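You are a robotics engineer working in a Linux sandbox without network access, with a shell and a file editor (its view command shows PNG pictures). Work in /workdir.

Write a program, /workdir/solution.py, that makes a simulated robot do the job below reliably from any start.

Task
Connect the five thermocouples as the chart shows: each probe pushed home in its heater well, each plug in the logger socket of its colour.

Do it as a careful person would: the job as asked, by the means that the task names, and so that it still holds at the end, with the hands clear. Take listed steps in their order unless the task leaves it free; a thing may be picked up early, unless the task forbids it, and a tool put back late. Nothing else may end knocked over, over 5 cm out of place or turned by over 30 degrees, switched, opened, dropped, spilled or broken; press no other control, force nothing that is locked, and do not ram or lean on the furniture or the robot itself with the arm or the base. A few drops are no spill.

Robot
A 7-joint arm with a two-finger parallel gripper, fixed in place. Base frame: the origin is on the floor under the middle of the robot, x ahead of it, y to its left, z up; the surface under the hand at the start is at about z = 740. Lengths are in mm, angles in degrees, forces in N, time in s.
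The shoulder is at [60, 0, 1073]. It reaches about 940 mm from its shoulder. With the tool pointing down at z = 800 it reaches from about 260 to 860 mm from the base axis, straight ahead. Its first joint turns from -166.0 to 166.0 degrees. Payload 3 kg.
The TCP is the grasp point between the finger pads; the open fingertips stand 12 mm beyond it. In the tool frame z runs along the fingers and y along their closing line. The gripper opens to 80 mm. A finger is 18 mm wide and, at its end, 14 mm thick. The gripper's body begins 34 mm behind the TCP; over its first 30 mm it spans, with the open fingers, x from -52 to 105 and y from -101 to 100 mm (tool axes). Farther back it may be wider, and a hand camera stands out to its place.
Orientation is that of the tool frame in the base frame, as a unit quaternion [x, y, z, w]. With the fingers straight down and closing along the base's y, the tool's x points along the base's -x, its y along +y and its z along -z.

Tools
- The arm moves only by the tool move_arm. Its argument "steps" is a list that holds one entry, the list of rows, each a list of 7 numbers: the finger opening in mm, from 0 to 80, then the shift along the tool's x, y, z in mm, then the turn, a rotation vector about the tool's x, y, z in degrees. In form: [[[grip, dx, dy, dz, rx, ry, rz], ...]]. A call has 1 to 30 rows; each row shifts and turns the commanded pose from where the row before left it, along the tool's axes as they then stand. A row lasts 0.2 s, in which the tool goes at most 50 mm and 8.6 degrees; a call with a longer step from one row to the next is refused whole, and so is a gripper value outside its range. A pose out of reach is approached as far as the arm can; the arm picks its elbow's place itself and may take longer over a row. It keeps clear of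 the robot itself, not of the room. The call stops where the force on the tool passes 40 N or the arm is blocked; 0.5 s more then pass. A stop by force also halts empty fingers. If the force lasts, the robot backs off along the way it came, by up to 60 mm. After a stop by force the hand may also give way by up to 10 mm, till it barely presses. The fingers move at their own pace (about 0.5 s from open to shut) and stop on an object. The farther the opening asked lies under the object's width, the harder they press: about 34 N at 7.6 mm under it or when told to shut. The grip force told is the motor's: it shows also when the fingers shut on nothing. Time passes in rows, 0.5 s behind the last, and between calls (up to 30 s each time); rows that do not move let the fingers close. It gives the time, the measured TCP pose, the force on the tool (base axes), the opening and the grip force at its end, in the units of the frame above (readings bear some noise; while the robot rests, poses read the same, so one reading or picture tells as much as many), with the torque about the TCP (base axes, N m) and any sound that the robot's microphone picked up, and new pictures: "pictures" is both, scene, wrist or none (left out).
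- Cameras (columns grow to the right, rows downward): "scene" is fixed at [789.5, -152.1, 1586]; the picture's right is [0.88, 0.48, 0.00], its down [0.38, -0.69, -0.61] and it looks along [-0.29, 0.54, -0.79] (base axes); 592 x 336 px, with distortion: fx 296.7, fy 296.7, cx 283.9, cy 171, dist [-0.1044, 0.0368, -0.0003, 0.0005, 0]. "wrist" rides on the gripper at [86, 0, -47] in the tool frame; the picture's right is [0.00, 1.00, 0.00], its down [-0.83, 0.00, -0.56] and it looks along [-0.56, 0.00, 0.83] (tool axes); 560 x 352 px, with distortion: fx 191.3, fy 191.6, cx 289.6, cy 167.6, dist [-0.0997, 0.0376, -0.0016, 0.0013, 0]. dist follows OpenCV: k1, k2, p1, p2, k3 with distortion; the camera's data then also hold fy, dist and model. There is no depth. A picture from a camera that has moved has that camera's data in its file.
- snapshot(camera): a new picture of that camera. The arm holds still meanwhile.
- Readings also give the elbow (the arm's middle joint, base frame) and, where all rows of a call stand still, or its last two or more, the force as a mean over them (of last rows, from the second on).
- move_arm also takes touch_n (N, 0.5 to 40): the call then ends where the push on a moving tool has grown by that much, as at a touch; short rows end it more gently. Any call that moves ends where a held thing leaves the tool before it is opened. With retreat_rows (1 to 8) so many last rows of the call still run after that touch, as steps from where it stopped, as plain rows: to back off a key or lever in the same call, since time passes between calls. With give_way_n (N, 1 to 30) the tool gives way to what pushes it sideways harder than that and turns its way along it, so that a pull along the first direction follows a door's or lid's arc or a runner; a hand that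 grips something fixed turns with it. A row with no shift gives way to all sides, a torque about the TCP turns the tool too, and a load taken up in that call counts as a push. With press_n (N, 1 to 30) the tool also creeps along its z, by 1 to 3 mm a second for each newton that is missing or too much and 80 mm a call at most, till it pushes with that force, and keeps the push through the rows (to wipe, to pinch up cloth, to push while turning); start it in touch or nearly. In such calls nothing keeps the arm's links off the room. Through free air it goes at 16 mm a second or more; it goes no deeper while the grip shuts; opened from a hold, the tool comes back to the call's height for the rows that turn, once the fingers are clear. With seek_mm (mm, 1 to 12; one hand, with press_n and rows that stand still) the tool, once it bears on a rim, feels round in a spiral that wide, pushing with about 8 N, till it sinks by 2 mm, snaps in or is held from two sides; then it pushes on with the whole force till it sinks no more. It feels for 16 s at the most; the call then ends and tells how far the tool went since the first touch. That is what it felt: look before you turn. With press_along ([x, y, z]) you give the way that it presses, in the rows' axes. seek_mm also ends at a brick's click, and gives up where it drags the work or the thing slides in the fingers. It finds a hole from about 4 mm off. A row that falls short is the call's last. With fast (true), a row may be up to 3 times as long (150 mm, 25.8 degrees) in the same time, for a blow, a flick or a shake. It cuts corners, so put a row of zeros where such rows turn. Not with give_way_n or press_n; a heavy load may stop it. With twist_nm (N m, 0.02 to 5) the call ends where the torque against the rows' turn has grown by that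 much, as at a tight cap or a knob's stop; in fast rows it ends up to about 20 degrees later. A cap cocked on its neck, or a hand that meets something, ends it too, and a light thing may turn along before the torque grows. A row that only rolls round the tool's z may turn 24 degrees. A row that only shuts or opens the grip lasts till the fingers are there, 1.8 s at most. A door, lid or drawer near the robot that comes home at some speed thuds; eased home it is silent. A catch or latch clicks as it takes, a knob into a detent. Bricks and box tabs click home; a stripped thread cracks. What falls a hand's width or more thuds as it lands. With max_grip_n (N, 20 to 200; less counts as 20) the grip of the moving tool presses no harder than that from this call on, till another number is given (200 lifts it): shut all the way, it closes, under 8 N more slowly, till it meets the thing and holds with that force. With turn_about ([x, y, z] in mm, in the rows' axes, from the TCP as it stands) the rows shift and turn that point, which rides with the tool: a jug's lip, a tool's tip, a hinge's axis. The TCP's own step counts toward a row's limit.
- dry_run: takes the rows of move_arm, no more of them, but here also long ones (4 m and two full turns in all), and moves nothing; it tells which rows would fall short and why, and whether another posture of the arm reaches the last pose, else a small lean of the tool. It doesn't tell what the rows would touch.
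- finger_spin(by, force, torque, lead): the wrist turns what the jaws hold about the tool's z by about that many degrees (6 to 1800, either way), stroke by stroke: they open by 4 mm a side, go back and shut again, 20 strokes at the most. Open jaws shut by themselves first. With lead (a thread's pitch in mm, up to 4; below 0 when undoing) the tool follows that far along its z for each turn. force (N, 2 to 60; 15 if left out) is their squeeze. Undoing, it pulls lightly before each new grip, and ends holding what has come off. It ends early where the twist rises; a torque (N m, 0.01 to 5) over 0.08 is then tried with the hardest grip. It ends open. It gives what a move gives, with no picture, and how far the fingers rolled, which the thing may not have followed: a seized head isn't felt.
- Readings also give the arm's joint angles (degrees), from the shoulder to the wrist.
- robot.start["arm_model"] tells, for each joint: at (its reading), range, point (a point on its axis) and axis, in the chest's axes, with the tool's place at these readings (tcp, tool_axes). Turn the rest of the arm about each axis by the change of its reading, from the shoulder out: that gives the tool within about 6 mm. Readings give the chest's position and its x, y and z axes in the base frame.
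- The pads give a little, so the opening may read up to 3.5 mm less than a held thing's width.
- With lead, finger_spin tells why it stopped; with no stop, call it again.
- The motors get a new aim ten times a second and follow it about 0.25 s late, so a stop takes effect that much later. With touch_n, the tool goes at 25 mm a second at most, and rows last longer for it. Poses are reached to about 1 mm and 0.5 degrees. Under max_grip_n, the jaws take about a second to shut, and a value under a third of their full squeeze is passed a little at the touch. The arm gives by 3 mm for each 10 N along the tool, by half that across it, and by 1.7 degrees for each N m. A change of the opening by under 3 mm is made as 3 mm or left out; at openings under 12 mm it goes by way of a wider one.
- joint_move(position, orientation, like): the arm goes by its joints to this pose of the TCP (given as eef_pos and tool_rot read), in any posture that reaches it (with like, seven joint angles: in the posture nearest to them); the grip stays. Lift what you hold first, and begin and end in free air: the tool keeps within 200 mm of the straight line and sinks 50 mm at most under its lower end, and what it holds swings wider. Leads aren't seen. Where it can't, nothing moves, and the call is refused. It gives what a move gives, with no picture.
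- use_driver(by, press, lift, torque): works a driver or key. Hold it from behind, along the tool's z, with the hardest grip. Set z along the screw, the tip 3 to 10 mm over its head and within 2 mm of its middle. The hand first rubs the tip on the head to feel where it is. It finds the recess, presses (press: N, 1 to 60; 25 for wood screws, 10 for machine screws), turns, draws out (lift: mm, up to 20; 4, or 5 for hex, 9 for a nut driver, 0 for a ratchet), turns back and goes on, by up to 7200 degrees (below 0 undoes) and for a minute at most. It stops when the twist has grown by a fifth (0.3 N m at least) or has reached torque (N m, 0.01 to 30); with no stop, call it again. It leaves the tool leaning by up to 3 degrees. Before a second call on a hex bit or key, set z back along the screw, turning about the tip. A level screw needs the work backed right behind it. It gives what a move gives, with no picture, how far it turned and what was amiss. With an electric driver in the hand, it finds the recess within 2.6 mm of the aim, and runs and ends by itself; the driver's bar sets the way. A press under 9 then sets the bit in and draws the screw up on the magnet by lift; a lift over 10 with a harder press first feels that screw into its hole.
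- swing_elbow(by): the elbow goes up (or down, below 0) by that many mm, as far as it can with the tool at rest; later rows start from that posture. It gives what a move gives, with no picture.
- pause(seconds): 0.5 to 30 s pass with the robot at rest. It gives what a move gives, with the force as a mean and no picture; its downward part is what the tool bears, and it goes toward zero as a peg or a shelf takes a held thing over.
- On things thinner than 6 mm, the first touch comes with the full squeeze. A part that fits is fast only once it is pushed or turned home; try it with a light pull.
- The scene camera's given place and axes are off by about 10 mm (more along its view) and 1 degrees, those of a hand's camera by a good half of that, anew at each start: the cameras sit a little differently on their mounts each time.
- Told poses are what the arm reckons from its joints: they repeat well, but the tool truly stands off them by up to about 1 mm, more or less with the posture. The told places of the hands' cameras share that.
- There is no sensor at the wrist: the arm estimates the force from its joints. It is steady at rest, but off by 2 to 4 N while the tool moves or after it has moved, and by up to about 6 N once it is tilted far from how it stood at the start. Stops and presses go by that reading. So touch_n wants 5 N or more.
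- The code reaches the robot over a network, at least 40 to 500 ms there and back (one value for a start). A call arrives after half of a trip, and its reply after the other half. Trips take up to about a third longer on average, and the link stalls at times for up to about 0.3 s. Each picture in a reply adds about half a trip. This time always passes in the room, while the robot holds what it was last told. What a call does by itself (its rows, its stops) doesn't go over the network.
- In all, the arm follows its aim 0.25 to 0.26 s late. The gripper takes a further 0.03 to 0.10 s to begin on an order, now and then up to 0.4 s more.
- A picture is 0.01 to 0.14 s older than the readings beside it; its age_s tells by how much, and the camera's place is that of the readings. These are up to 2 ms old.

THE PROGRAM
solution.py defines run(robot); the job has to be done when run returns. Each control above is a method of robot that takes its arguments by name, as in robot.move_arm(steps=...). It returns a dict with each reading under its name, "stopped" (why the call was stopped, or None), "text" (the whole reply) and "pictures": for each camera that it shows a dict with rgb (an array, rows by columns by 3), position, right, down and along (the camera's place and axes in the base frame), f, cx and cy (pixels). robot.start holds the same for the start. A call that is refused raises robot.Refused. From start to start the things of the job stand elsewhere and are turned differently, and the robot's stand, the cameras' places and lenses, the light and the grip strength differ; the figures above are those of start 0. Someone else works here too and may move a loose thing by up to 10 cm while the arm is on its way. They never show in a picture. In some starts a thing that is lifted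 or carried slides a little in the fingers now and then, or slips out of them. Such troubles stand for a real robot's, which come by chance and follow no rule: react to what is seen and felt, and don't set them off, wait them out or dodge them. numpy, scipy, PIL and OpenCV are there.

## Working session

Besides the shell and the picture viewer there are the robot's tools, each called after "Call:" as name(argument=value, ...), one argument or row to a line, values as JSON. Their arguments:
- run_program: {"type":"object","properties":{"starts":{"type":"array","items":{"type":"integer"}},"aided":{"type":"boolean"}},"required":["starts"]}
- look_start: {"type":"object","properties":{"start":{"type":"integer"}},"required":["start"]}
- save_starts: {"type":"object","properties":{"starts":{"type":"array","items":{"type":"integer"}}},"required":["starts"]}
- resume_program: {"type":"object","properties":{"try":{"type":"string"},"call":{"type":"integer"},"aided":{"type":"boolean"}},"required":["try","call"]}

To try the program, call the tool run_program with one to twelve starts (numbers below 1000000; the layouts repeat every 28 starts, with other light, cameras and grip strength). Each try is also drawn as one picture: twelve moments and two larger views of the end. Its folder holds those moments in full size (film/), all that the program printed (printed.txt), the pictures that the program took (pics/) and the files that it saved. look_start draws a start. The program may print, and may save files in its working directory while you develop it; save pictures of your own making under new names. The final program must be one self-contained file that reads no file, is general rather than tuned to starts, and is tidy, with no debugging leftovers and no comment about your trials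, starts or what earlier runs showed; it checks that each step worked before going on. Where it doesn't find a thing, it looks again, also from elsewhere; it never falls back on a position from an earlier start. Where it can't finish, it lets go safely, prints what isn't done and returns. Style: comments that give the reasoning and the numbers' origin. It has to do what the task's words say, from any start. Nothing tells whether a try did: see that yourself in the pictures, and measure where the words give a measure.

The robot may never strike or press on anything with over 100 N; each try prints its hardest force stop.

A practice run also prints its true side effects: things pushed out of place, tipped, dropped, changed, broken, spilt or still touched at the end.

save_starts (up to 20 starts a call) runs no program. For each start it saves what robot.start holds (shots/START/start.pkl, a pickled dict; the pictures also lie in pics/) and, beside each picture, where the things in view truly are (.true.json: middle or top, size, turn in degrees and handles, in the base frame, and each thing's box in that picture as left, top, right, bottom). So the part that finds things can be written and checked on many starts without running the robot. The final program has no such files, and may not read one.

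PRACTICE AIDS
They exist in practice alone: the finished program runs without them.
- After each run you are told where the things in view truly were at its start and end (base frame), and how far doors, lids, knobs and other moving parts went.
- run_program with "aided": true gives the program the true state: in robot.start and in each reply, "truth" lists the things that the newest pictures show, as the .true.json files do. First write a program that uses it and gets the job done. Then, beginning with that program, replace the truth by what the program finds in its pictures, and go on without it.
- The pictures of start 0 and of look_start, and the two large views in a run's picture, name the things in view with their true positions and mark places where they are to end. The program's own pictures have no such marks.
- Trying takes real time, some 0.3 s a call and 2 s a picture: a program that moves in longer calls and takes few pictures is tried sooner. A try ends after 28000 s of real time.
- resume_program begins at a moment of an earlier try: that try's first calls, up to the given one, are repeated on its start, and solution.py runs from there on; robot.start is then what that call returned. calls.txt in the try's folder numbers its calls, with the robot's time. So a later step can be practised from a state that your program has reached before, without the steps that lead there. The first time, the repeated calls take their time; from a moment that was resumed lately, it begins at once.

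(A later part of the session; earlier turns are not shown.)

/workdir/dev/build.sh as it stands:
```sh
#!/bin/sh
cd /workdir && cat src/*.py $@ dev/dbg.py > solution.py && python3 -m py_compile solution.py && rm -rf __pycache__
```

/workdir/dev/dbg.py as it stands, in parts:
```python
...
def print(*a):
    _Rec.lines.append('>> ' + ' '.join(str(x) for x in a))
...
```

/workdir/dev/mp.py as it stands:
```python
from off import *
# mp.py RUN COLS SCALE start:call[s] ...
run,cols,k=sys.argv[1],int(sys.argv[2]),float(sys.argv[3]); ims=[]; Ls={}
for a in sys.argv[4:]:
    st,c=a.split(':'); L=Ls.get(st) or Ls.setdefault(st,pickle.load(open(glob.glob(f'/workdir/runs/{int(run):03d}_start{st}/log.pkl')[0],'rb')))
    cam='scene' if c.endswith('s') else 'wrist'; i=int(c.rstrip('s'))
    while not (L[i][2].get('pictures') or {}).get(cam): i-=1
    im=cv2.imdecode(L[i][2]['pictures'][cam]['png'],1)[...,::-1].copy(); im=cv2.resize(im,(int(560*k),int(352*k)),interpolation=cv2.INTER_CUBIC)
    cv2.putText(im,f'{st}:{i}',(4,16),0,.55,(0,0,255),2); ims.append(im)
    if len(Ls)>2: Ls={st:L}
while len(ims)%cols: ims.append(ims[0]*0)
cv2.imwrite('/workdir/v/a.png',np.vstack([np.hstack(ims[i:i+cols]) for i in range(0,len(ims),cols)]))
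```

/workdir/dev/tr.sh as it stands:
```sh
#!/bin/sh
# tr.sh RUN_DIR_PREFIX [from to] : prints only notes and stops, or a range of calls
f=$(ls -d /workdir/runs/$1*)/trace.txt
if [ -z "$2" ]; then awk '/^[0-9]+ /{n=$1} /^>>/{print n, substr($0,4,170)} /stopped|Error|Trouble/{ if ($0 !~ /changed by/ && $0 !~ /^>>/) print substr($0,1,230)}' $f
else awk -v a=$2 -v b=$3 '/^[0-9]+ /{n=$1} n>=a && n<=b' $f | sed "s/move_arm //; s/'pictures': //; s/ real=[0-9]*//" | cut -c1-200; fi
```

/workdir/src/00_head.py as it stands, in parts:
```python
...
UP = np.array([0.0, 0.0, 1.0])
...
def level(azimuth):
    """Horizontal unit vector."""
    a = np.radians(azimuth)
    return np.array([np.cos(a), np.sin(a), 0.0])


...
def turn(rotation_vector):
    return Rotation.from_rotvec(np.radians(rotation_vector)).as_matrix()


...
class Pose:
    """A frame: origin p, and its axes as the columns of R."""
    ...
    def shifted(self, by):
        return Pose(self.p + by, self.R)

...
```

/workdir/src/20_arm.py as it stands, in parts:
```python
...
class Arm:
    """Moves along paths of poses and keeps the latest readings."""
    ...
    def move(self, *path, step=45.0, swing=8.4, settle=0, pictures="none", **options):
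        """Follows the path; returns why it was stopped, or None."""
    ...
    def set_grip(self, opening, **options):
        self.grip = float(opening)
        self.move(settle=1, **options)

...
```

View /workdir/v/a.png

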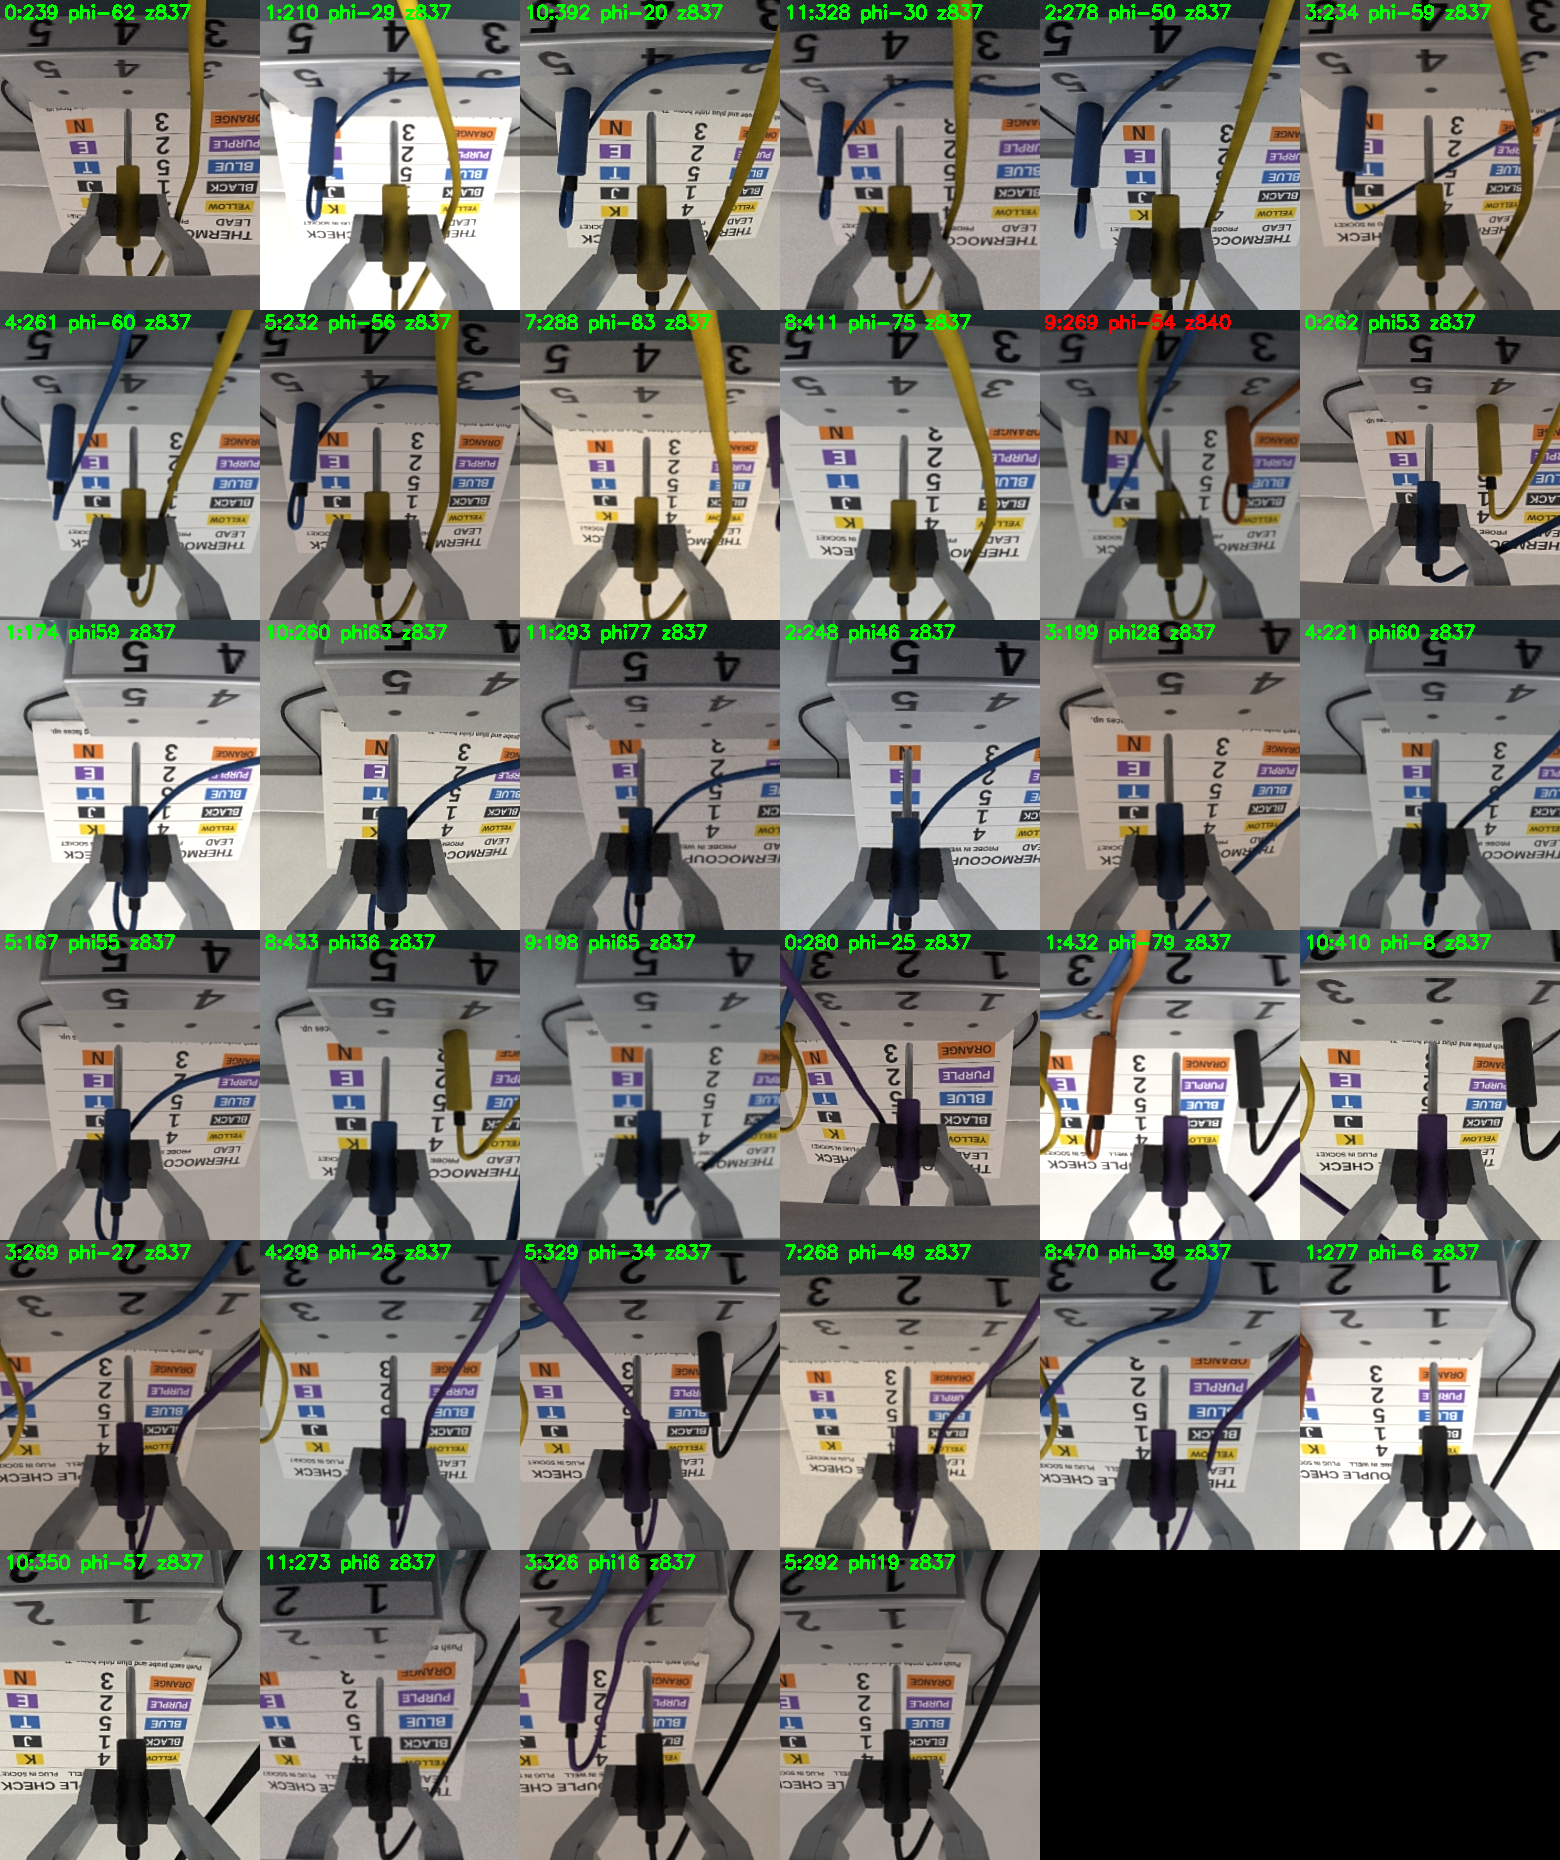

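```bash
cd /workdir/dev; ./tr.sh 014_start6 294 304; ./tr.sh 014_start7 300 306; python3 mp.py 14 3 1 6:293 6:301 6:302s 7:295 7:304 7:304s 8:63 8:75 8:130 8:135 8:144 8:226
```

```text
294 dry every row is in reach
>> tow [-30.  54.  55.] [-100.  173.    0.]
295 n=25 {'both'} t=970.0 p=[411.5, 390.9, 849.4] F=[-0.3, -0.4, 0.9] w=14.9 q=[12, 21, 34, 131, -23, 32, -117]  
296 n=3 {} t=972.0 p=[412.5, 389.9, 810.5] F=[-1.3, -0.4, 1.4] w=14.9 q=[15, 27, 29, 130, -28, 28, -113]  
297 n=9 {'touch_n': 9} t=974.7 p=[411.2, 390.3, 790.4] F=[-1.2, -0.1, 1.5] w=14.9 q=[17, 30, 27, 129, -31, 26, -111]  
298 n=1 {} t=976.0 p=[411.3, 390.8, 790.7] F=[-1.5, 0.4, 2.1] w=2.1 q=[17, 30, 27, 129, -31, 26, -111]  
299 n=30 {'touch_n': 12} t=980.4 p=[351.2, 406.7, 798.3] F=[3.5, -1.3, -0.3] w=2.1 q=[20, 26, 29, 135, -31, 24, -105]  stopped in row 17: the force on the tool changed by as much as was ask
300 n=1 {} t=986.7 p=[351.4, 406.4, 798.3] F=[1.3, -0.5, 1.1] w=10.7 q=[20, 26, 29, 135, -31, 24, -105]  
301 n=7 {'both'} t=989.0 p=[357.0, 402.9, 847.4] F=[20.1, -9.7, -14.6] w=14.3 q=[14, 19, 36, 136, -23, 29, -111]  
302 n=25 {'wrist'} t=990.8 p=[363.6, 396.6, 863.1] F=[16.1, -6.7, -15.4] w=16.2 q=[11, 16, 38, 137, -21, 30, -115]  stopped in row 2: the force on the tool passed its limit at 66 N (the 
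>> yellow probe: the hand was stopped in row 2: the force on the tool passed its limit at 66 N (the readings are from after the stop); the commanded pose is now the measured one
303 n=1 {} t=999.5 p=[368.8, 392.9, 857.7] F=[2.7, -0.3, -2.1] w=16.0 q=[11, 17, 38, 137, -22, 29, -115]  
304 n=7 {'both'} t=1002.0 p=[373.6, 390.7, 866.4] F=[5.7, -3.2, -6.1] w=16.0 q=[10, 16, 39, 137, -20, 30, -116]  stopped in row 3: the force on the tool passed its limit at 48 N (the 
300 n=7 {'touch_n': 9} t=834.6 p=[360.2, 605.0, 755.8] F=[-1.1, -0.2, -0.4] w=27.9 q=[83, 49, -23, 103, 114, 37, 51]  
301 n=1 {} t=835.6 p=[360.2, 605.0, 755.9] F=[-1.2, -0.3, -0.4] w=12.5 q=[83, 49, -23, 103, 114, 37, 51]  
302 n=7 {'both'} t=837.7 p=[360.4, 604.7, 810.7] F=[-1.3, -0.3, 0.1] w=12.5 q=[84, 41, -24, 107, 108, 36, 56]  
>> held T[ 1 -1  0] y8.0 t90
303 n=20 {'touch_n': 14.0} t=852.7 p=[539.5, 358.8, 910.8] F=[-2.3, 0.7, -0.6] w=12.0 q=[77, 27, -42, 115, 25, 46, -1]  
304 n=13 {'both', 'touch_n': 14.0} t=856.6 p=[585.8, 297.7, 911.2] F=[-0.5, 0.2, 0.6] w=0.0 q=[66, 24, -38, 119, 26, 38, -34] thud stopped in row 6: the held thing left the tool; the commanded pose is
>> blue probe: the hand was stopped in row 6: the held thing left the tool; the commanded pose is now the measured one
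305 n=1 {} t=857.8 p=[586.1, 297.3, 910.9] F=[-0.9, -0.2, 0.7] w=12.0 q=[66, 24, -38, 118, 26, 38, -34]  
306 n=7 {'both'} t=859.8 p=[581.4, 293.3, 966.1] F=[-0.4, -0.5, 0.6] w=12.0 q=[69, 17, -41, 119, 19, 43, -29]  
```

View /workdir/v/a.png

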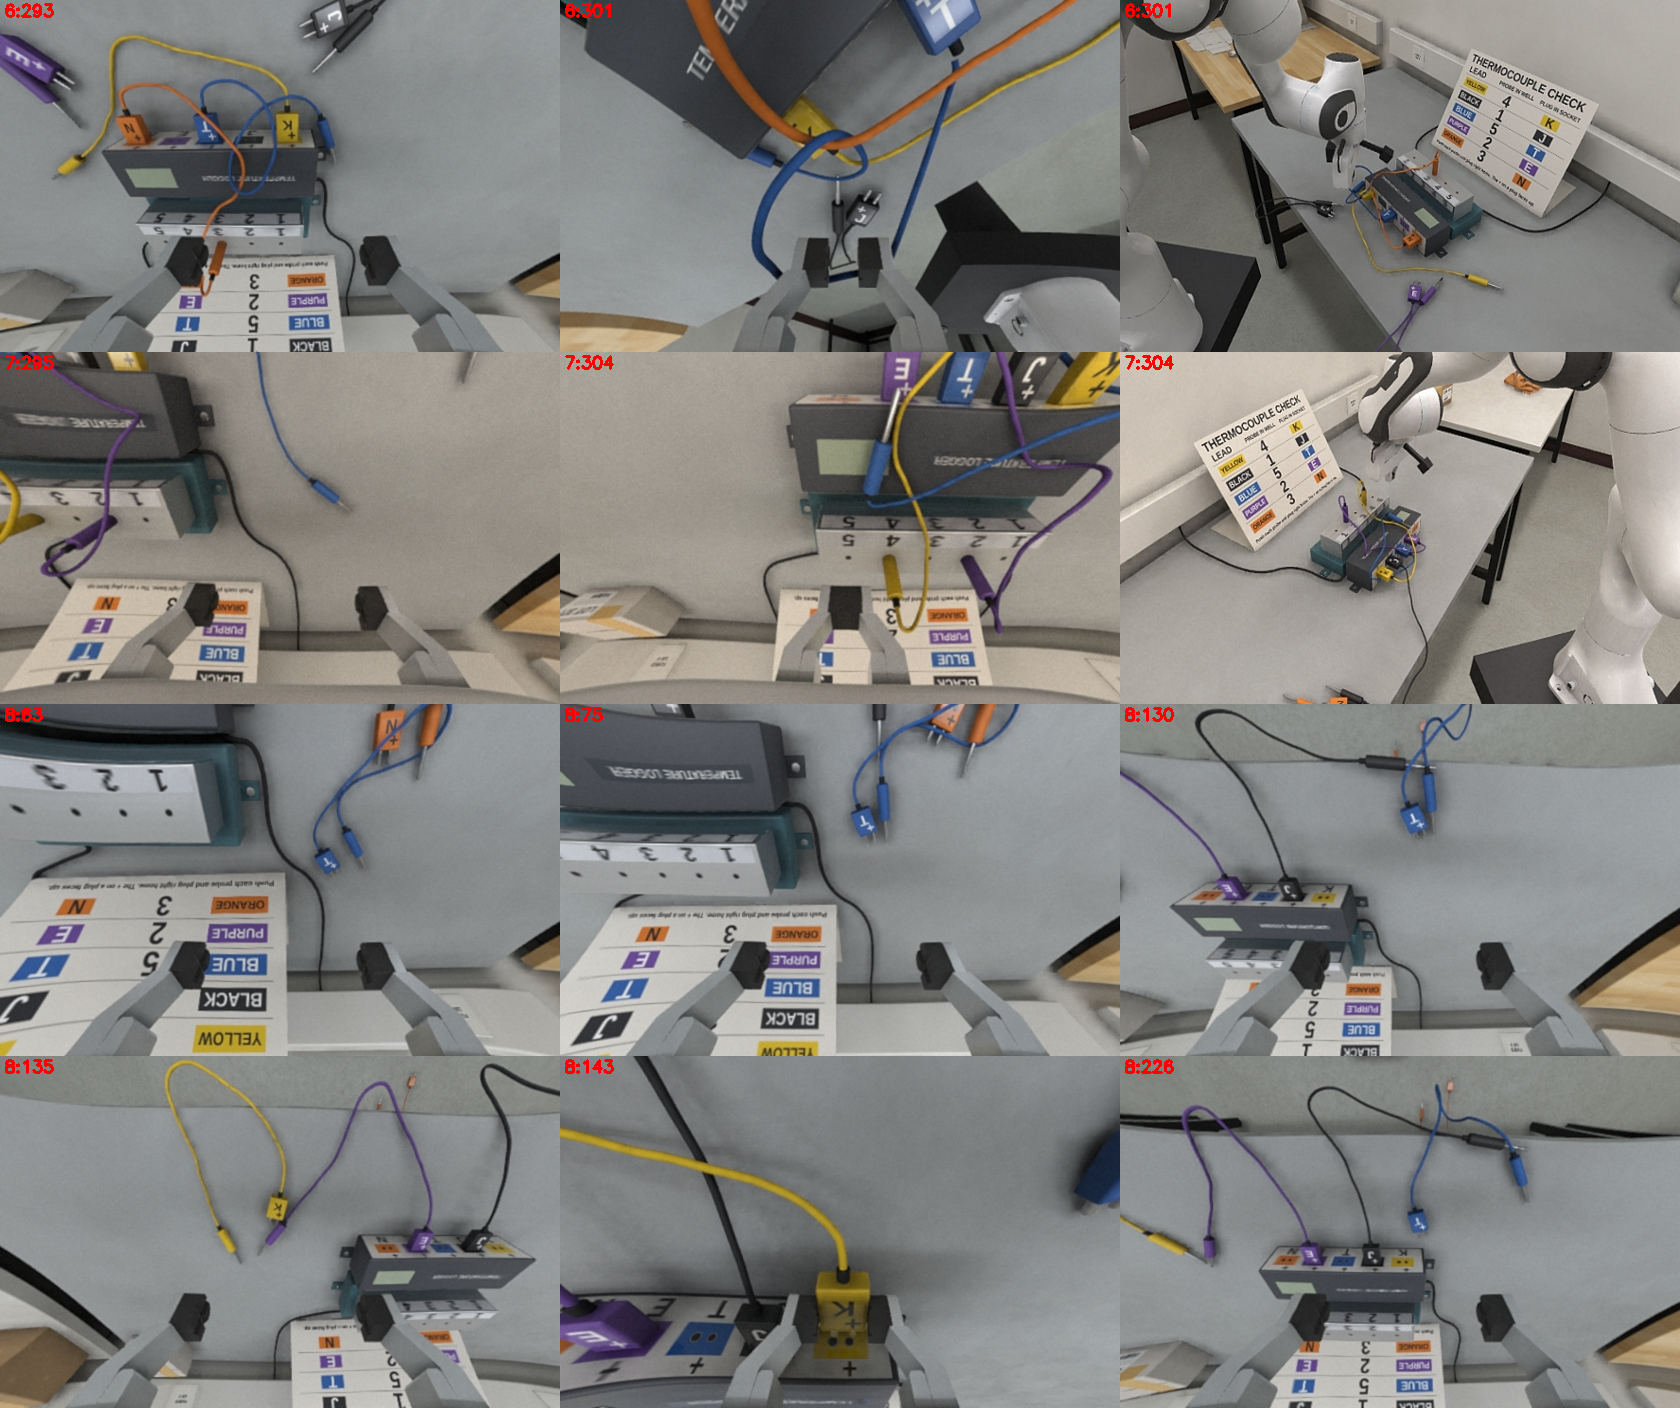

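```bash
cd /workdir/dev; ./tr.sh 014_start9 262 270 | cut -c1-120; awk '/^24[0-5] /' ../runs/014_start1/trace.txt | cut -c1-120; cat > x1.py <<'E'

def run(robot):
    arm = Arm(robot); arm.grip = 0.0
    arm.move(settle=1, pictures="both")
    def probe():
        T = [t for t in arm.reply['truth'] if 'probe' in t['name']]
        return np.array(min(T, key=lambda t: np.linalg.norm(t['centre'] - arm.pose.p))['centre'], float)
    c = probe(); P0 = arm.pose; down = c[2] - 837
    def at(psi, dz=0):
        R = turn(UP * psi); return Pose(c + R @ (P0.p - c) + UP * dz, R @ P0.R)
    for psi in (20, 40, 0, -20, -40, 0):
        arm.move(at(psi, 5), swing=5, settle=2, pictures="both"); print('yaw', psi)
    for psi in (20, -20, 0):
        arm.move(at(psi), swing=5, settle=2, pictures="wrist")
        arm.move(at(psi, -down + 15), step=2, touch_n=9, settle=2, pictures="wrist")
        arm.move(at(psi, -down + 7), step=2, touch_n=9, settle=2, pictures="wrist")
        arm.heard = ''
        arm.move(at(psi, -down - 14), step=1.4, touch_n=28)
        arm.set_grip(20, pictures="wrist"); print('psi', psi, probe(), arm.heard)
        arm.set_grip(0)
        arm.move(arm.pose.shifted(UP * 25), step=2, touch_n=35, pictures="wrist"); print('pulled', probe())
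        arm.move(arm.pose.shifted(UP * (837 + down - probe()[2])), step=5, pictures="wrist")
        c = probe(); R = turn(-UP * psi); P0 = Pose(c + R @ (arm.pose.p - c), R @ arm.pose.R)
E
./build.sh dev/x1.py
```

```text
262 n=7 {'both'} t=723.5 p=[547.0, 181.9, 811.0] F=[-2.0, -0.6, -2.1] w=12.9 q=[11, 22, 9, 134, -139, 27, -24]  
>> held T[ 1 -1  0] y-89.0 t90
263 n=20 {'touch_n': 14.0} t=732.2 p=[583.2, 326.5, 910.0] F=[-1.8, -0.1, -0.9] w=12.9 q=[14, 24, 18, 111, -10, 45, -49]
264 n=15 {'both', 'touch_n': 14.0} t=736.1 p=[591.9, 362.0, 910.0] F=[-2.1, -1.4, -1.8] w=12.9 q=[3, 29, 29, 131, -1, -1
>> held T[1 0 1] y137.0 t1
265 n=6 {'both', 'touch_n': 14.0} t=738.8 p=[627.4, 398.1, 903.6] F=[-1.8, -1.1, -1.3] w=12.9 q=[12, 34, 23, 120, 2, -15
266 n=2 {'touch_n': 9} t=739.9 p=[626.9, 396.7, 896.2] F=[-1.2, -1.3, -1.3] w=12.9 q=[12, 35, 23, 120, 1, -16, -20]  
267 n=20 {'touch_n': 8} t=744.5 p=[627.2, 397.9, 871.5] F=[-1.6, -1.1, 2.9] w=12.6 q=[13, 39, 22, 119, 1, -19, -21]  
>> entered 0 0 18.7 [-2.9  0.4 -1.9]
268 n=23 {'both', 'touch_n': 22} t=749.1 p=[627.5, 397.3, 858.9] F=[-3.4, -0.7, 2.8] w=12.6 q=[13, 41, 22, 118, 1, -20, 
>> pushed 4.7 [-2.8  1.9 -2.9] 
269 n=14 {'both', 'touch_n': 35} t=752.6 p=[627.2, 397.6, 855.9] F=[-5.1, -5.9, 28.4] w=12.6 q=[14, 41, 21, 118, 1, -21,
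>> pushed 1.7 [-28.4  -0.5  -7.8] snap
270 n=1 {} t=754.5 p=[627.2, 397.4, 858.6] F=[-2.5, -1.5, -1.5] w=22.8 q=[14, 41, 21, 118, 1, -22, -21]  
240 move_arm n=20 {'touch_n': 14.0} t=679.1 real=1162 p=[455.0, 497.9, 908.8] F=[0.4, -1.0, 0.7] w=12.5 q=[78, 29, -29, 
241 move_arm n=9 {'pictures': 'both', 'touch_n': 14.0} t=681.6 real=1170 p=[454.8, 498.0, 909.6] F=[1.0, -1.2, -2.1] w=1
242 move_arm n=5 {'pictures': 'both', 'touch_n': 14.0} t=684.4 real=1179 p=[490.2, 532.7, 904.6] F=[1.3, -1.9, -2.5] w=1
243 move_arm n=2 {'touch_n': 9} t=685.6 real=1182 p=[489.7, 533.0, 896.2] F=[3.2, 0.8, -0.5] w=12.5 q=[52, 33, 5, 120, 3
244 move_arm n=19 {'touch_n': 8} t=690.1 real=1195 p=[490.5, 532.5, 870.3] F=[1.0, -0.9, 2.2] w=12.5 q=[49, 37, 7, 119, 
245 move_arm n=21 {'pictures': 'both', 'touch_n': 22} t=695.0 real=1211 p=[490.4, 533.3, 857.6] F=[2.4, 0.4, 2.6] w=12.5
```

Call:
resume_program(
  try="014_start0",
  call=324,
  aided=true,
)

```text
start 0: the program ran to its end; ended at 915 s after 31 calls; force stops 0; side effects: tc orange probe is still touched; picture: runs/015_start0/film.png
truly, at the start (base frame, mm): yellow thermocouple lead middle [704.0, 56.0, 742.0]; thermocouple plug middle [730.0, 189.0, 746.0], turned -20.0 degrees; thermocouple probe middle [773.0, 179.0, 747.0], turned -20.0 degrees; black thermocouple lead middle [280.0, 407.0, 742.0]; thermocouple plug middle [349.0, 525.0, 746.0], turned -21.0 degrees; thermocouple probe middle [310.0, 546.0, 747.0], turned -21.0 degrees; blue thermocouple lead middle [120.0, 615.0, 742.0]; thermocouple plug middle [231.0, 693.0, 746.0], turned -46.0 degrees; thermocouple probe middle [204.0, 728.0, 747.0], turned -46.0 degrees; purple thermocouple lead middle [586.0, 265.0, 742.0]; thermocouple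 plug middle [706.0, 335.0, 746.0], turned -83.0 degrees; thermocouple probe middle [716.0, 292.0, 747.0], turned -83.0 degrees; orange thermocouple lead middle [155.0, 481.0, 742.0]; thermocouple plug middle [254.0, 575.0, 746.0], turned -37.0 degrees; thermocouple probe middle [222.0, 605.0, 747.0], turned -37.0 degrees
truly, at the end (base frame, mm): yellow thermocouple lead middle [497.0, 383.0, 813.0]; thermocouple plug middle [396.0, 430.0, 776.0], turned -43.0 degrees; thermocouple probe middle [597.0, 439.0, 837.0], turned 131.0 degrees; black thermocouple lead middle [171.0, 411.0, 735.0]; thermocouple plug middle [271.0, 452.0, 746.0], turned -39.0 degrees; thermocouple probe middle [291.0, 518.0, 747.0], turned -47.0 degrees; blue thermocouple lead middle [477.0, 414.0, 813.0]; thermocouple plug middle [462.0, 364.0, 776.0], turned -46.0 degrees; thermocouple probe middle [627.0, 410.0, 837.0], turned 138.0 degrees; purple thermocouple lead middle [487.0, 387.0, 822.0]; thermocouple plug middle [496.0, 331.0, 776.0], turned -45.0 degrees; thermocouple probe middle [538.0, 499.0, 837.0], turned 74.0 degrees; orange thermocouple lead middle [514.0, 404.0, 839.0]; thermocouple plug middle [529.0, 298.0, 776.0], turned -45.0 degrees; thermocouple probe middle [567.0, 469.0, 886.0], turned -164.0 degrees; wiring chart middle [749.0, 649.0, 873.0], turned -34.0 degrees
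>> pulled [568. 470. 880.] real 269
```

```bash
cd /workdir/dev; ./tr.sh 015_start0 0 40 | cut -c1-150; python3 mp.py 15 4 0.75 0:1 0:2 0:3 0:4 0:5 0:6 0:7 0:8 0:9 0:10 0:12 0:14 0:16 0:17 0:18 0:20 0:24 0:25 0:26 0:28
```

```text
1 n=1 {'both'} t=838.4 p=[561.3, 464.6, 905.1] F=[0.0, 1.0, -0.5] w=12.8 q=[22, 34, 28, 119, 36, -21, -45]  
2 n=8 {'both'} t=840.7 p=[563.4, 462.7, 909.9] F=[0.6, -0.2, 1.4] w=12.8 q=[-1, 39, 47, 121, 15, -10, -53]  
>> yaw 20
3 n=8 {'both'} t=842.9 p=[565.9, 462.1, 910.0] F=[0.7, 2.0, 2.0] w=12.8 q=[-12, 46, 56, 117, 8, 6, -68]  
>> yaw 40
4 n=14 {'both'} t=846.4 p=[561.8, 464.4, 910.5] F=[1.6, 2.1, 0.4] w=12.8 q=[24, 33, 25, 120, 33, -19, -41]  
>> yaw 0
5 n=8 {'both'} t=848.6 p=[559.8, 467.3, 909.8] F=[1.8, 2.7, 0.4] w=12.8 q=[65, 36, -11, 110, 73, -17, -45]  
>> yaw -20
6 n=8 {'both'} t=851.0 p=[559.5, 469.3, 910.3] F=[0.6, 2.2, -1.0] w=12.8 q=[109, 64, -64, 112, 63, 13, 10]  
>> yaw -40
7 n=14 {'both'} t=854.4 p=[561.1, 464.5, 909.8] F=[2.5, 1.2, 0.2] w=12.8 q=[78, 35, -31, 107, 115, 8, -98]  
>> yaw 0
8 n=8 {'wrist'} t=856.7 p=[564.0, 462.6, 905.0] F=[1.7, 1.3, 0.2] w=12.8 q=[72, 32, -31, 111, 105, 26, -108]  
9 n=19 {'wrist', 'touch_n': 9} t=861.1 p=[564.2, 462.7, 873.6] F=[1.2, 1.2, 4.1] w=12.8 q=[71, 36, -30, 109, 110, 27, -113]  
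10 n=8 {'wrist', 'touch_n': 9} t=863.1 p=[564.3, 462.0, 866.0] F=[1.8, 1.7, -4.1] w=12.8 q=[71, 37, -29, 109, 112, 27, -115]  stopped in row 7: the fo
11 n=18 {'touch_n': 28} t=867.3 p=[564.4, 461.9, 856.5] F=[-2.2, -7.2, 24.0] w=12.8 q=[70, 38, -29, 108, 114, 27, -116]  
12 n=1 {'wrist'} t=869.1 p=[564.5, 462.0, 858.8] F=[2.0, 1.9, 0.4] w=19.8 q=[70, 38, -29, 108, 114, 27, -117]  
>> psi 20 [568. 469. 841.] 
13 n=1 {} t=870.1 p=[564.5, 461.9, 858.7] F=[2.1, 1.6, 0.4] w=12.8 q=[70, 38, -29, 108, 114, 27, -117]  
14 n=13 {'wrist', 'touch_n': 35} t=873.3 p=[564.1, 462.2, 863.7] F=[2.6, -2.7, -8.3] w=12.8 q=[70, 37, -29, 109, 110, 26, -113]  
>> pulled [568. 469. 846.]
15 n=8 {'wrist'} t=875.5 p=[563.4, 465.2, 908.7] F=[2.4, 1.8, 0.3] w=12.8 q=[71, 32, -29, 110, 103, 24, -107]  
16 n=14 {'wrist'} t=878.9 p=[559.7, 468.6, 908.9] F=[1.6, 0.9, -0.2] w=12.8 q=[77, 40, -25, 102, 104, -10, -70]  
17 n=20 {'wrist', 'touch_n': 9} t=883.2 p=[561.0, 467.5, 878.8] F=[1.7, -0.5, 0.0] w=12.8 q=[84, 46, -34, 101, 113, -4, -72]  stopped in row 19: the f
18 n=9 {'wrist', 'touch_n': 9} t=884.7 p=[561.0, 467.6, 877.8] F=[1.0, -0.8, -0.2] w=12.8 q=[85, 47, -35, 101, 114, -4, -72]  stopped in row 4: the fo
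19 n=23 {'touch_n': 28} t=890.0 p=[560.4, 465.6, 856.5] F=[-1.5, -9.9, 23.5] w=12.5 q=[88, 52, -39, 100, 121, 0, -74]  
20 n=1 {'wrist'} t=891.8 p=[560.1, 465.9, 857.2] F=[2.7, 1.3, -0.1] w=19.5 q=[88, 52, -40, 100, 121, 0, -75]  
>> psi -20 [568. 469. 840.] 
21 n=1 {} t=892.8 p=[560.1, 465.9, 857.3] F=[2.4, 1.6, -0.1] w=12.8 q=[89, 52, -40, 100, 121, 0, -75]  
22 n=13 {'wrist', 'touch_n': 35} t=895.9 p=[560.5, 466.0, 864.8] F=[0.5, -7.3, -12.9] w=12.8 q=[86, 49, -36, 101, 114, -2, -72]  
>> pulled [568. 470. 846.]
23 n=8 {'wrist'} t=898.1 p=[560.0, 469.6, 911.5] F=[3.0, 0.3, -1.0] w=12.8 q=[74, 38, -21, 104, 96, -11, -63]  
24 n=8 {'wrist'} t=900.4 p=[561.9, 467.8, 911.7] F=[2.2, 2.8, 0.7] w=12.8 q=[84, 38, -39, 108, 113, 12, -93]  
25 n=20 {'wrist', 'touch_n': 9} t=904.2 p=[561.2, 465.9, 885.3] F=[2.3, -1.3, 3.8] w=12.8 q=[84, 41, -39, 107, 119, 13, -97]  stopped in row 16: the f
26 n=10 {'wrist', 'touch_n': 9} t=905.5 p=[561.2, 465.4, 884.7] F=[1.6, -1.6, 3.9] w=12.8 q=[84, 41, -39, 107, 120, 14, -97]  stopped in row 4: the fo
27 n=26 {'touch_n': 28} t=908.9 p=[562.1, 464.0, 877.0] F=[-1.0, -0.9, 3.6] w=12.8 q=[84, 42, -39, 107, 121, 15, -98]  stopped in row 14: the force on
28 n=1 {'wrist'} t=910.2 p=[562.9, 464.4, 876.9] F=[0.6, 1.9, 3.4] w=19.5 q=[84, 42, -39, 107, 121, 15, -98]  
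>> psi 0 [568. 470. 854.] 
29 n=1 {} t=911.2 p=[563.0, 464.3, 876.9] F=[0.8, 1.6, 3.5] w=12.8 q=[84, 42, -39, 107, 121, 15, -98]  
30 n=13 {'wrist', 'touch_n': 35} t=914.4 p=[562.9, 464.6, 903.0] F=[2.1, 1.8, 1.1] w=12.8 q=[84, 38, -38, 108, 115, 13, -94]  
>> pulled [568. 470. 880.]
31 n=2 {'wrist'} t=915.4 p=[562.3, 464.1, 908.8] F=[1.9, 2.2, 1.6] w=12.8 q=[84, 38, -38, 108, 114, 12, -94]  
```

View /workdir/v/a.png

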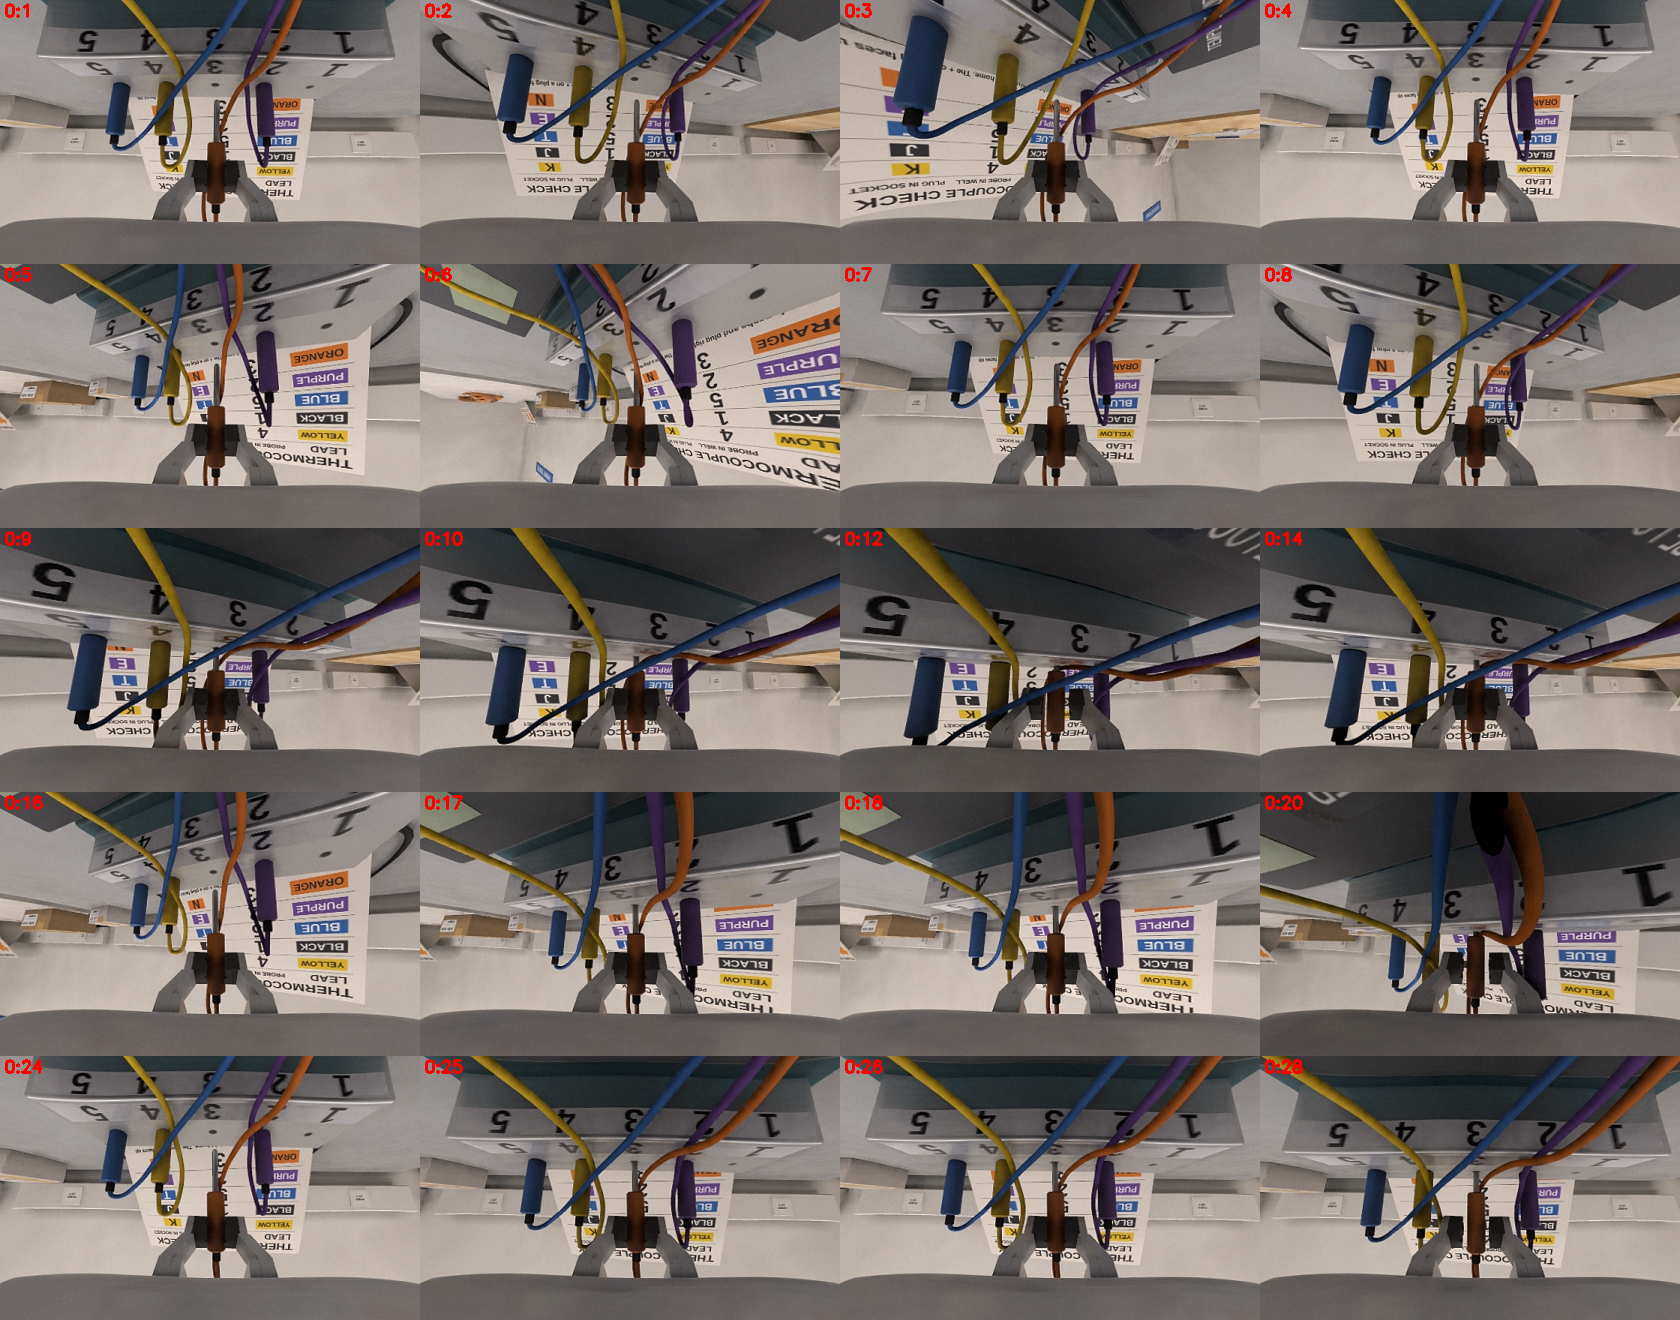

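```bash
cd /workdir/dev; awk '/^(14|22) /' ../runs/015_start0/trace.txt | cut -c100-260; cat > x1.py <<'E'

def run(robot):
    arm = Arm(robot); arm.grip = 0.0
    arm.move(settle=1, pictures="wrist")
    P0 = arm.pose; U, V = level(45), level(135)
    for u, v, z in ((0, -60, 60), (0, -120, 60), (0, -180, 60), (0, 60, 60), (0, 120, 60), (0, 180, 60)):
        arm.move(P0.shifted(UP * z), P0.shifted(UP * z + v * V + u * U), step=15, touch_n=9, settle=2, pictures="wrist")
        arm.move(P0.shifted(UP * z), P0, step=15, settle=2, pictures="wrist")
E
./build.sh dev/x1.py
```

```text
.6, -2.7, -8.3] w=12.8 q=[70, 37, -29, 109, 110, 26, -113]  
.5, -7.3, -12.9] w=12.8 q=[86, 49, -36, 101, 114, -2, -72]  
```

Call:
resume_program(
  try="014_start0",
  call=324,
  aided=true,
)

```text
start 0: the program ran to its end; ended at 908 s after 13 calls; force stops 0; side effects: tc orange probe is still touched; picture: runs/016_start0/film.png
truly, at the start (base frame, mm): yellow thermocouple lead middle [704.0, 56.0, 742.0]; thermocouple plug middle [730.0, 189.0, 746.0], turned -20.0 degrees; thermocouple probe middle [773.0, 179.0, 747.0], turned -20.0 degrees; black thermocouple lead middle [280.0, 407.0, 742.0]; thermocouple plug middle [349.0, 525.0, 746.0], turned -21.0 degrees; thermocouple probe middle [310.0, 546.0, 747.0], turned -21.0 degrees; blue thermocouple lead middle [120.0, 615.0, 742.0]; thermocouple plug middle [231.0, 693.0, 746.0], turned -46.0 degrees; thermocouple probe middle [204.0, 728.0, 747.0], turned -46.0 degrees; purple thermocouple lead middle [586.0, 265.0, 742.0]; thermocouple plug middle [706.0, 335.0, 746.0], turned -83.0 degrees; thermocouple probe middle [716.0, 292.0, 747.0], turned -83.0 degrees; orange thermocouple lead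 middle [155.0, 481.0, 742.0]; thermocouple plug middle [254.0, 575.0, 746.0], turned -37.0 degrees; thermocouple probe middle [222.0, 605.0, 747.0], turned -37.0 degrees
truly, at the end (base frame, mm): yellow thermocouple lead middle [496.0, 385.0, 813.0]; thermocouple plug middle [396.0, 430.0, 776.0], turned -43.0 degrees; thermocouple probe middle [597.0, 439.0, 837.0], turned 131.0 degrees; black thermocouple lead middle [171.0, 411.0, 735.0]; thermocouple plug middle [271.0, 452.0, 746.0], turned -39.0 degrees; thermocouple probe middle [291.0, 518.0, 747.0], turned -47.0 degrees; blue thermocouple lead middle [477.0, 414.0, 813.0]; thermocouple plug middle [462.0, 364.0, 776.0], turned -46.0 degrees; thermocouple probe middle [627.0, 410.0, 837.0], turned 137.0 degrees; purple thermocouple lead middle [485.0, 387.0, 819.0]; thermocouple plug middle [496.0, 331.0, 776.0], turned -45.0 degrees; thermocouple probe middle [538.0, 499.0, 837.0], turned 74.0 degrees; orange thermocouple lead middle [495.0, 416.0, 836.0]; thermocouple plug middle [529.0, 298.0, 776.0], turned -46.0 degrees; thermocouple probe middle [566.0, 472.0, 887.0], turned 163.0 degrees; wiring chart middle [749.0, 649.0, 873.0], turned -34.0 degrees
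 real 243
```

```bash
cd /workdir/dev; ./tr.sh 016_start0 0 40 | cut -c1-170; python3 mp.py 16 4 0.75 0:2 0:3 0:4 0:5 0:6 0:7 0:8 0:9 0:10 0:11 0:12 0:13
```

```text
1 n=1 {'wrist'} t=838.4 p=[561.3, 464.6, 905.1] F=[0.0, 1.0, -0.5] w=12.8 q=[22, 34, 28, 119, 36, -21, -45]  
2 n=10 {'wrist', 'touch_n': 9} t=844.2 p=[602.8, 422.1, 965.1] F=[0.1, 1.9, 1.3] w=12.8 q=[16, 26, 28, 120, 36, -11, -47]  
3 n=10 {'wrist'} t=846.8 p=[562.2, 464.3, 905.1] F=[1.2, 1.5, 1.1] w=12.8 q=[20, 35, 31, 118, 41, -21, -50]  
4 n=15 {'wrist', 'touch_n': 9} t=855.0 p=[645.9, 380.0, 964.7] F=[1.0, 2.0, 0.1] w=12.8 q=[6, 28, 34, 117, 39, -8, -55]  
5 n=14 {'wrist'} t=858.5 p=[561.9, 465.5, 905.6] F=[0.6, 1.7, 0.2] w=12.8 q=[22, 35, 29, 119, 38, -21, -47]  
6 n=18 {'wrist', 'touch_n': 9} t=869.0 p=[689.2, 336.7, 964.5] F=[2.3, 1.6, -0.2] w=12.8 q=[-3, 31, 37, 115, 31, -4, -55]  
7 n=19 {'wrist'} t=873.5 p=[561.2, 464.7, 905.0] F=[3.4, 2.1, 1.5] w=12.8 q=[21, 35, 30, 119, 39, -21, -48]  
8 n=11 {'wrist', 'touch_n': 9} t=879.3 p=[518.9, 506.1, 965.2] F=[2.0, 0.2, -0.3] w=12.8 q=[48, 24, 8, 118, 51, -13, -45]  
9 n=10 {'wrist'} t=881.9 p=[561.4, 465.4, 904.5] F=[2.9, 2.3, 0.9] w=12.8 q=[20, 36, 32, 118, 42, -22, -51]  
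10 n=15 {'wrist', 'touch_n': 9} t=890.1 p=[475.9, 548.1, 965.8] F=[1.5, 0.5, 1.4] w=12.8 q=[68, 26, -6, 116, 59, -11, -45]  
11 n=14 {'wrist'} t=893.5 p=[560.7, 465.0, 905.0] F=[1.3, 2.4, 0.5] w=12.8 q=[22, 35, 30, 119, 39, -21, -47]  
12 n=19 {'wrist', 'touch_n': 9} t=903.5 p=[446.6, 577.6, 963.2] F=[1.8, -3.2, 0.9] w=12.8 q=[89, 30, -26, 113, 64, -6, -39]  stopped in row 17: the force on the tool chan
13 n=17 {'wrist'} t=907.5 p=[560.7, 466.4, 905.7] F=[1.8, 1.7, 0.5] w=12.8 q=[19, 36, 34, 117, 44, -22, -54]  
```

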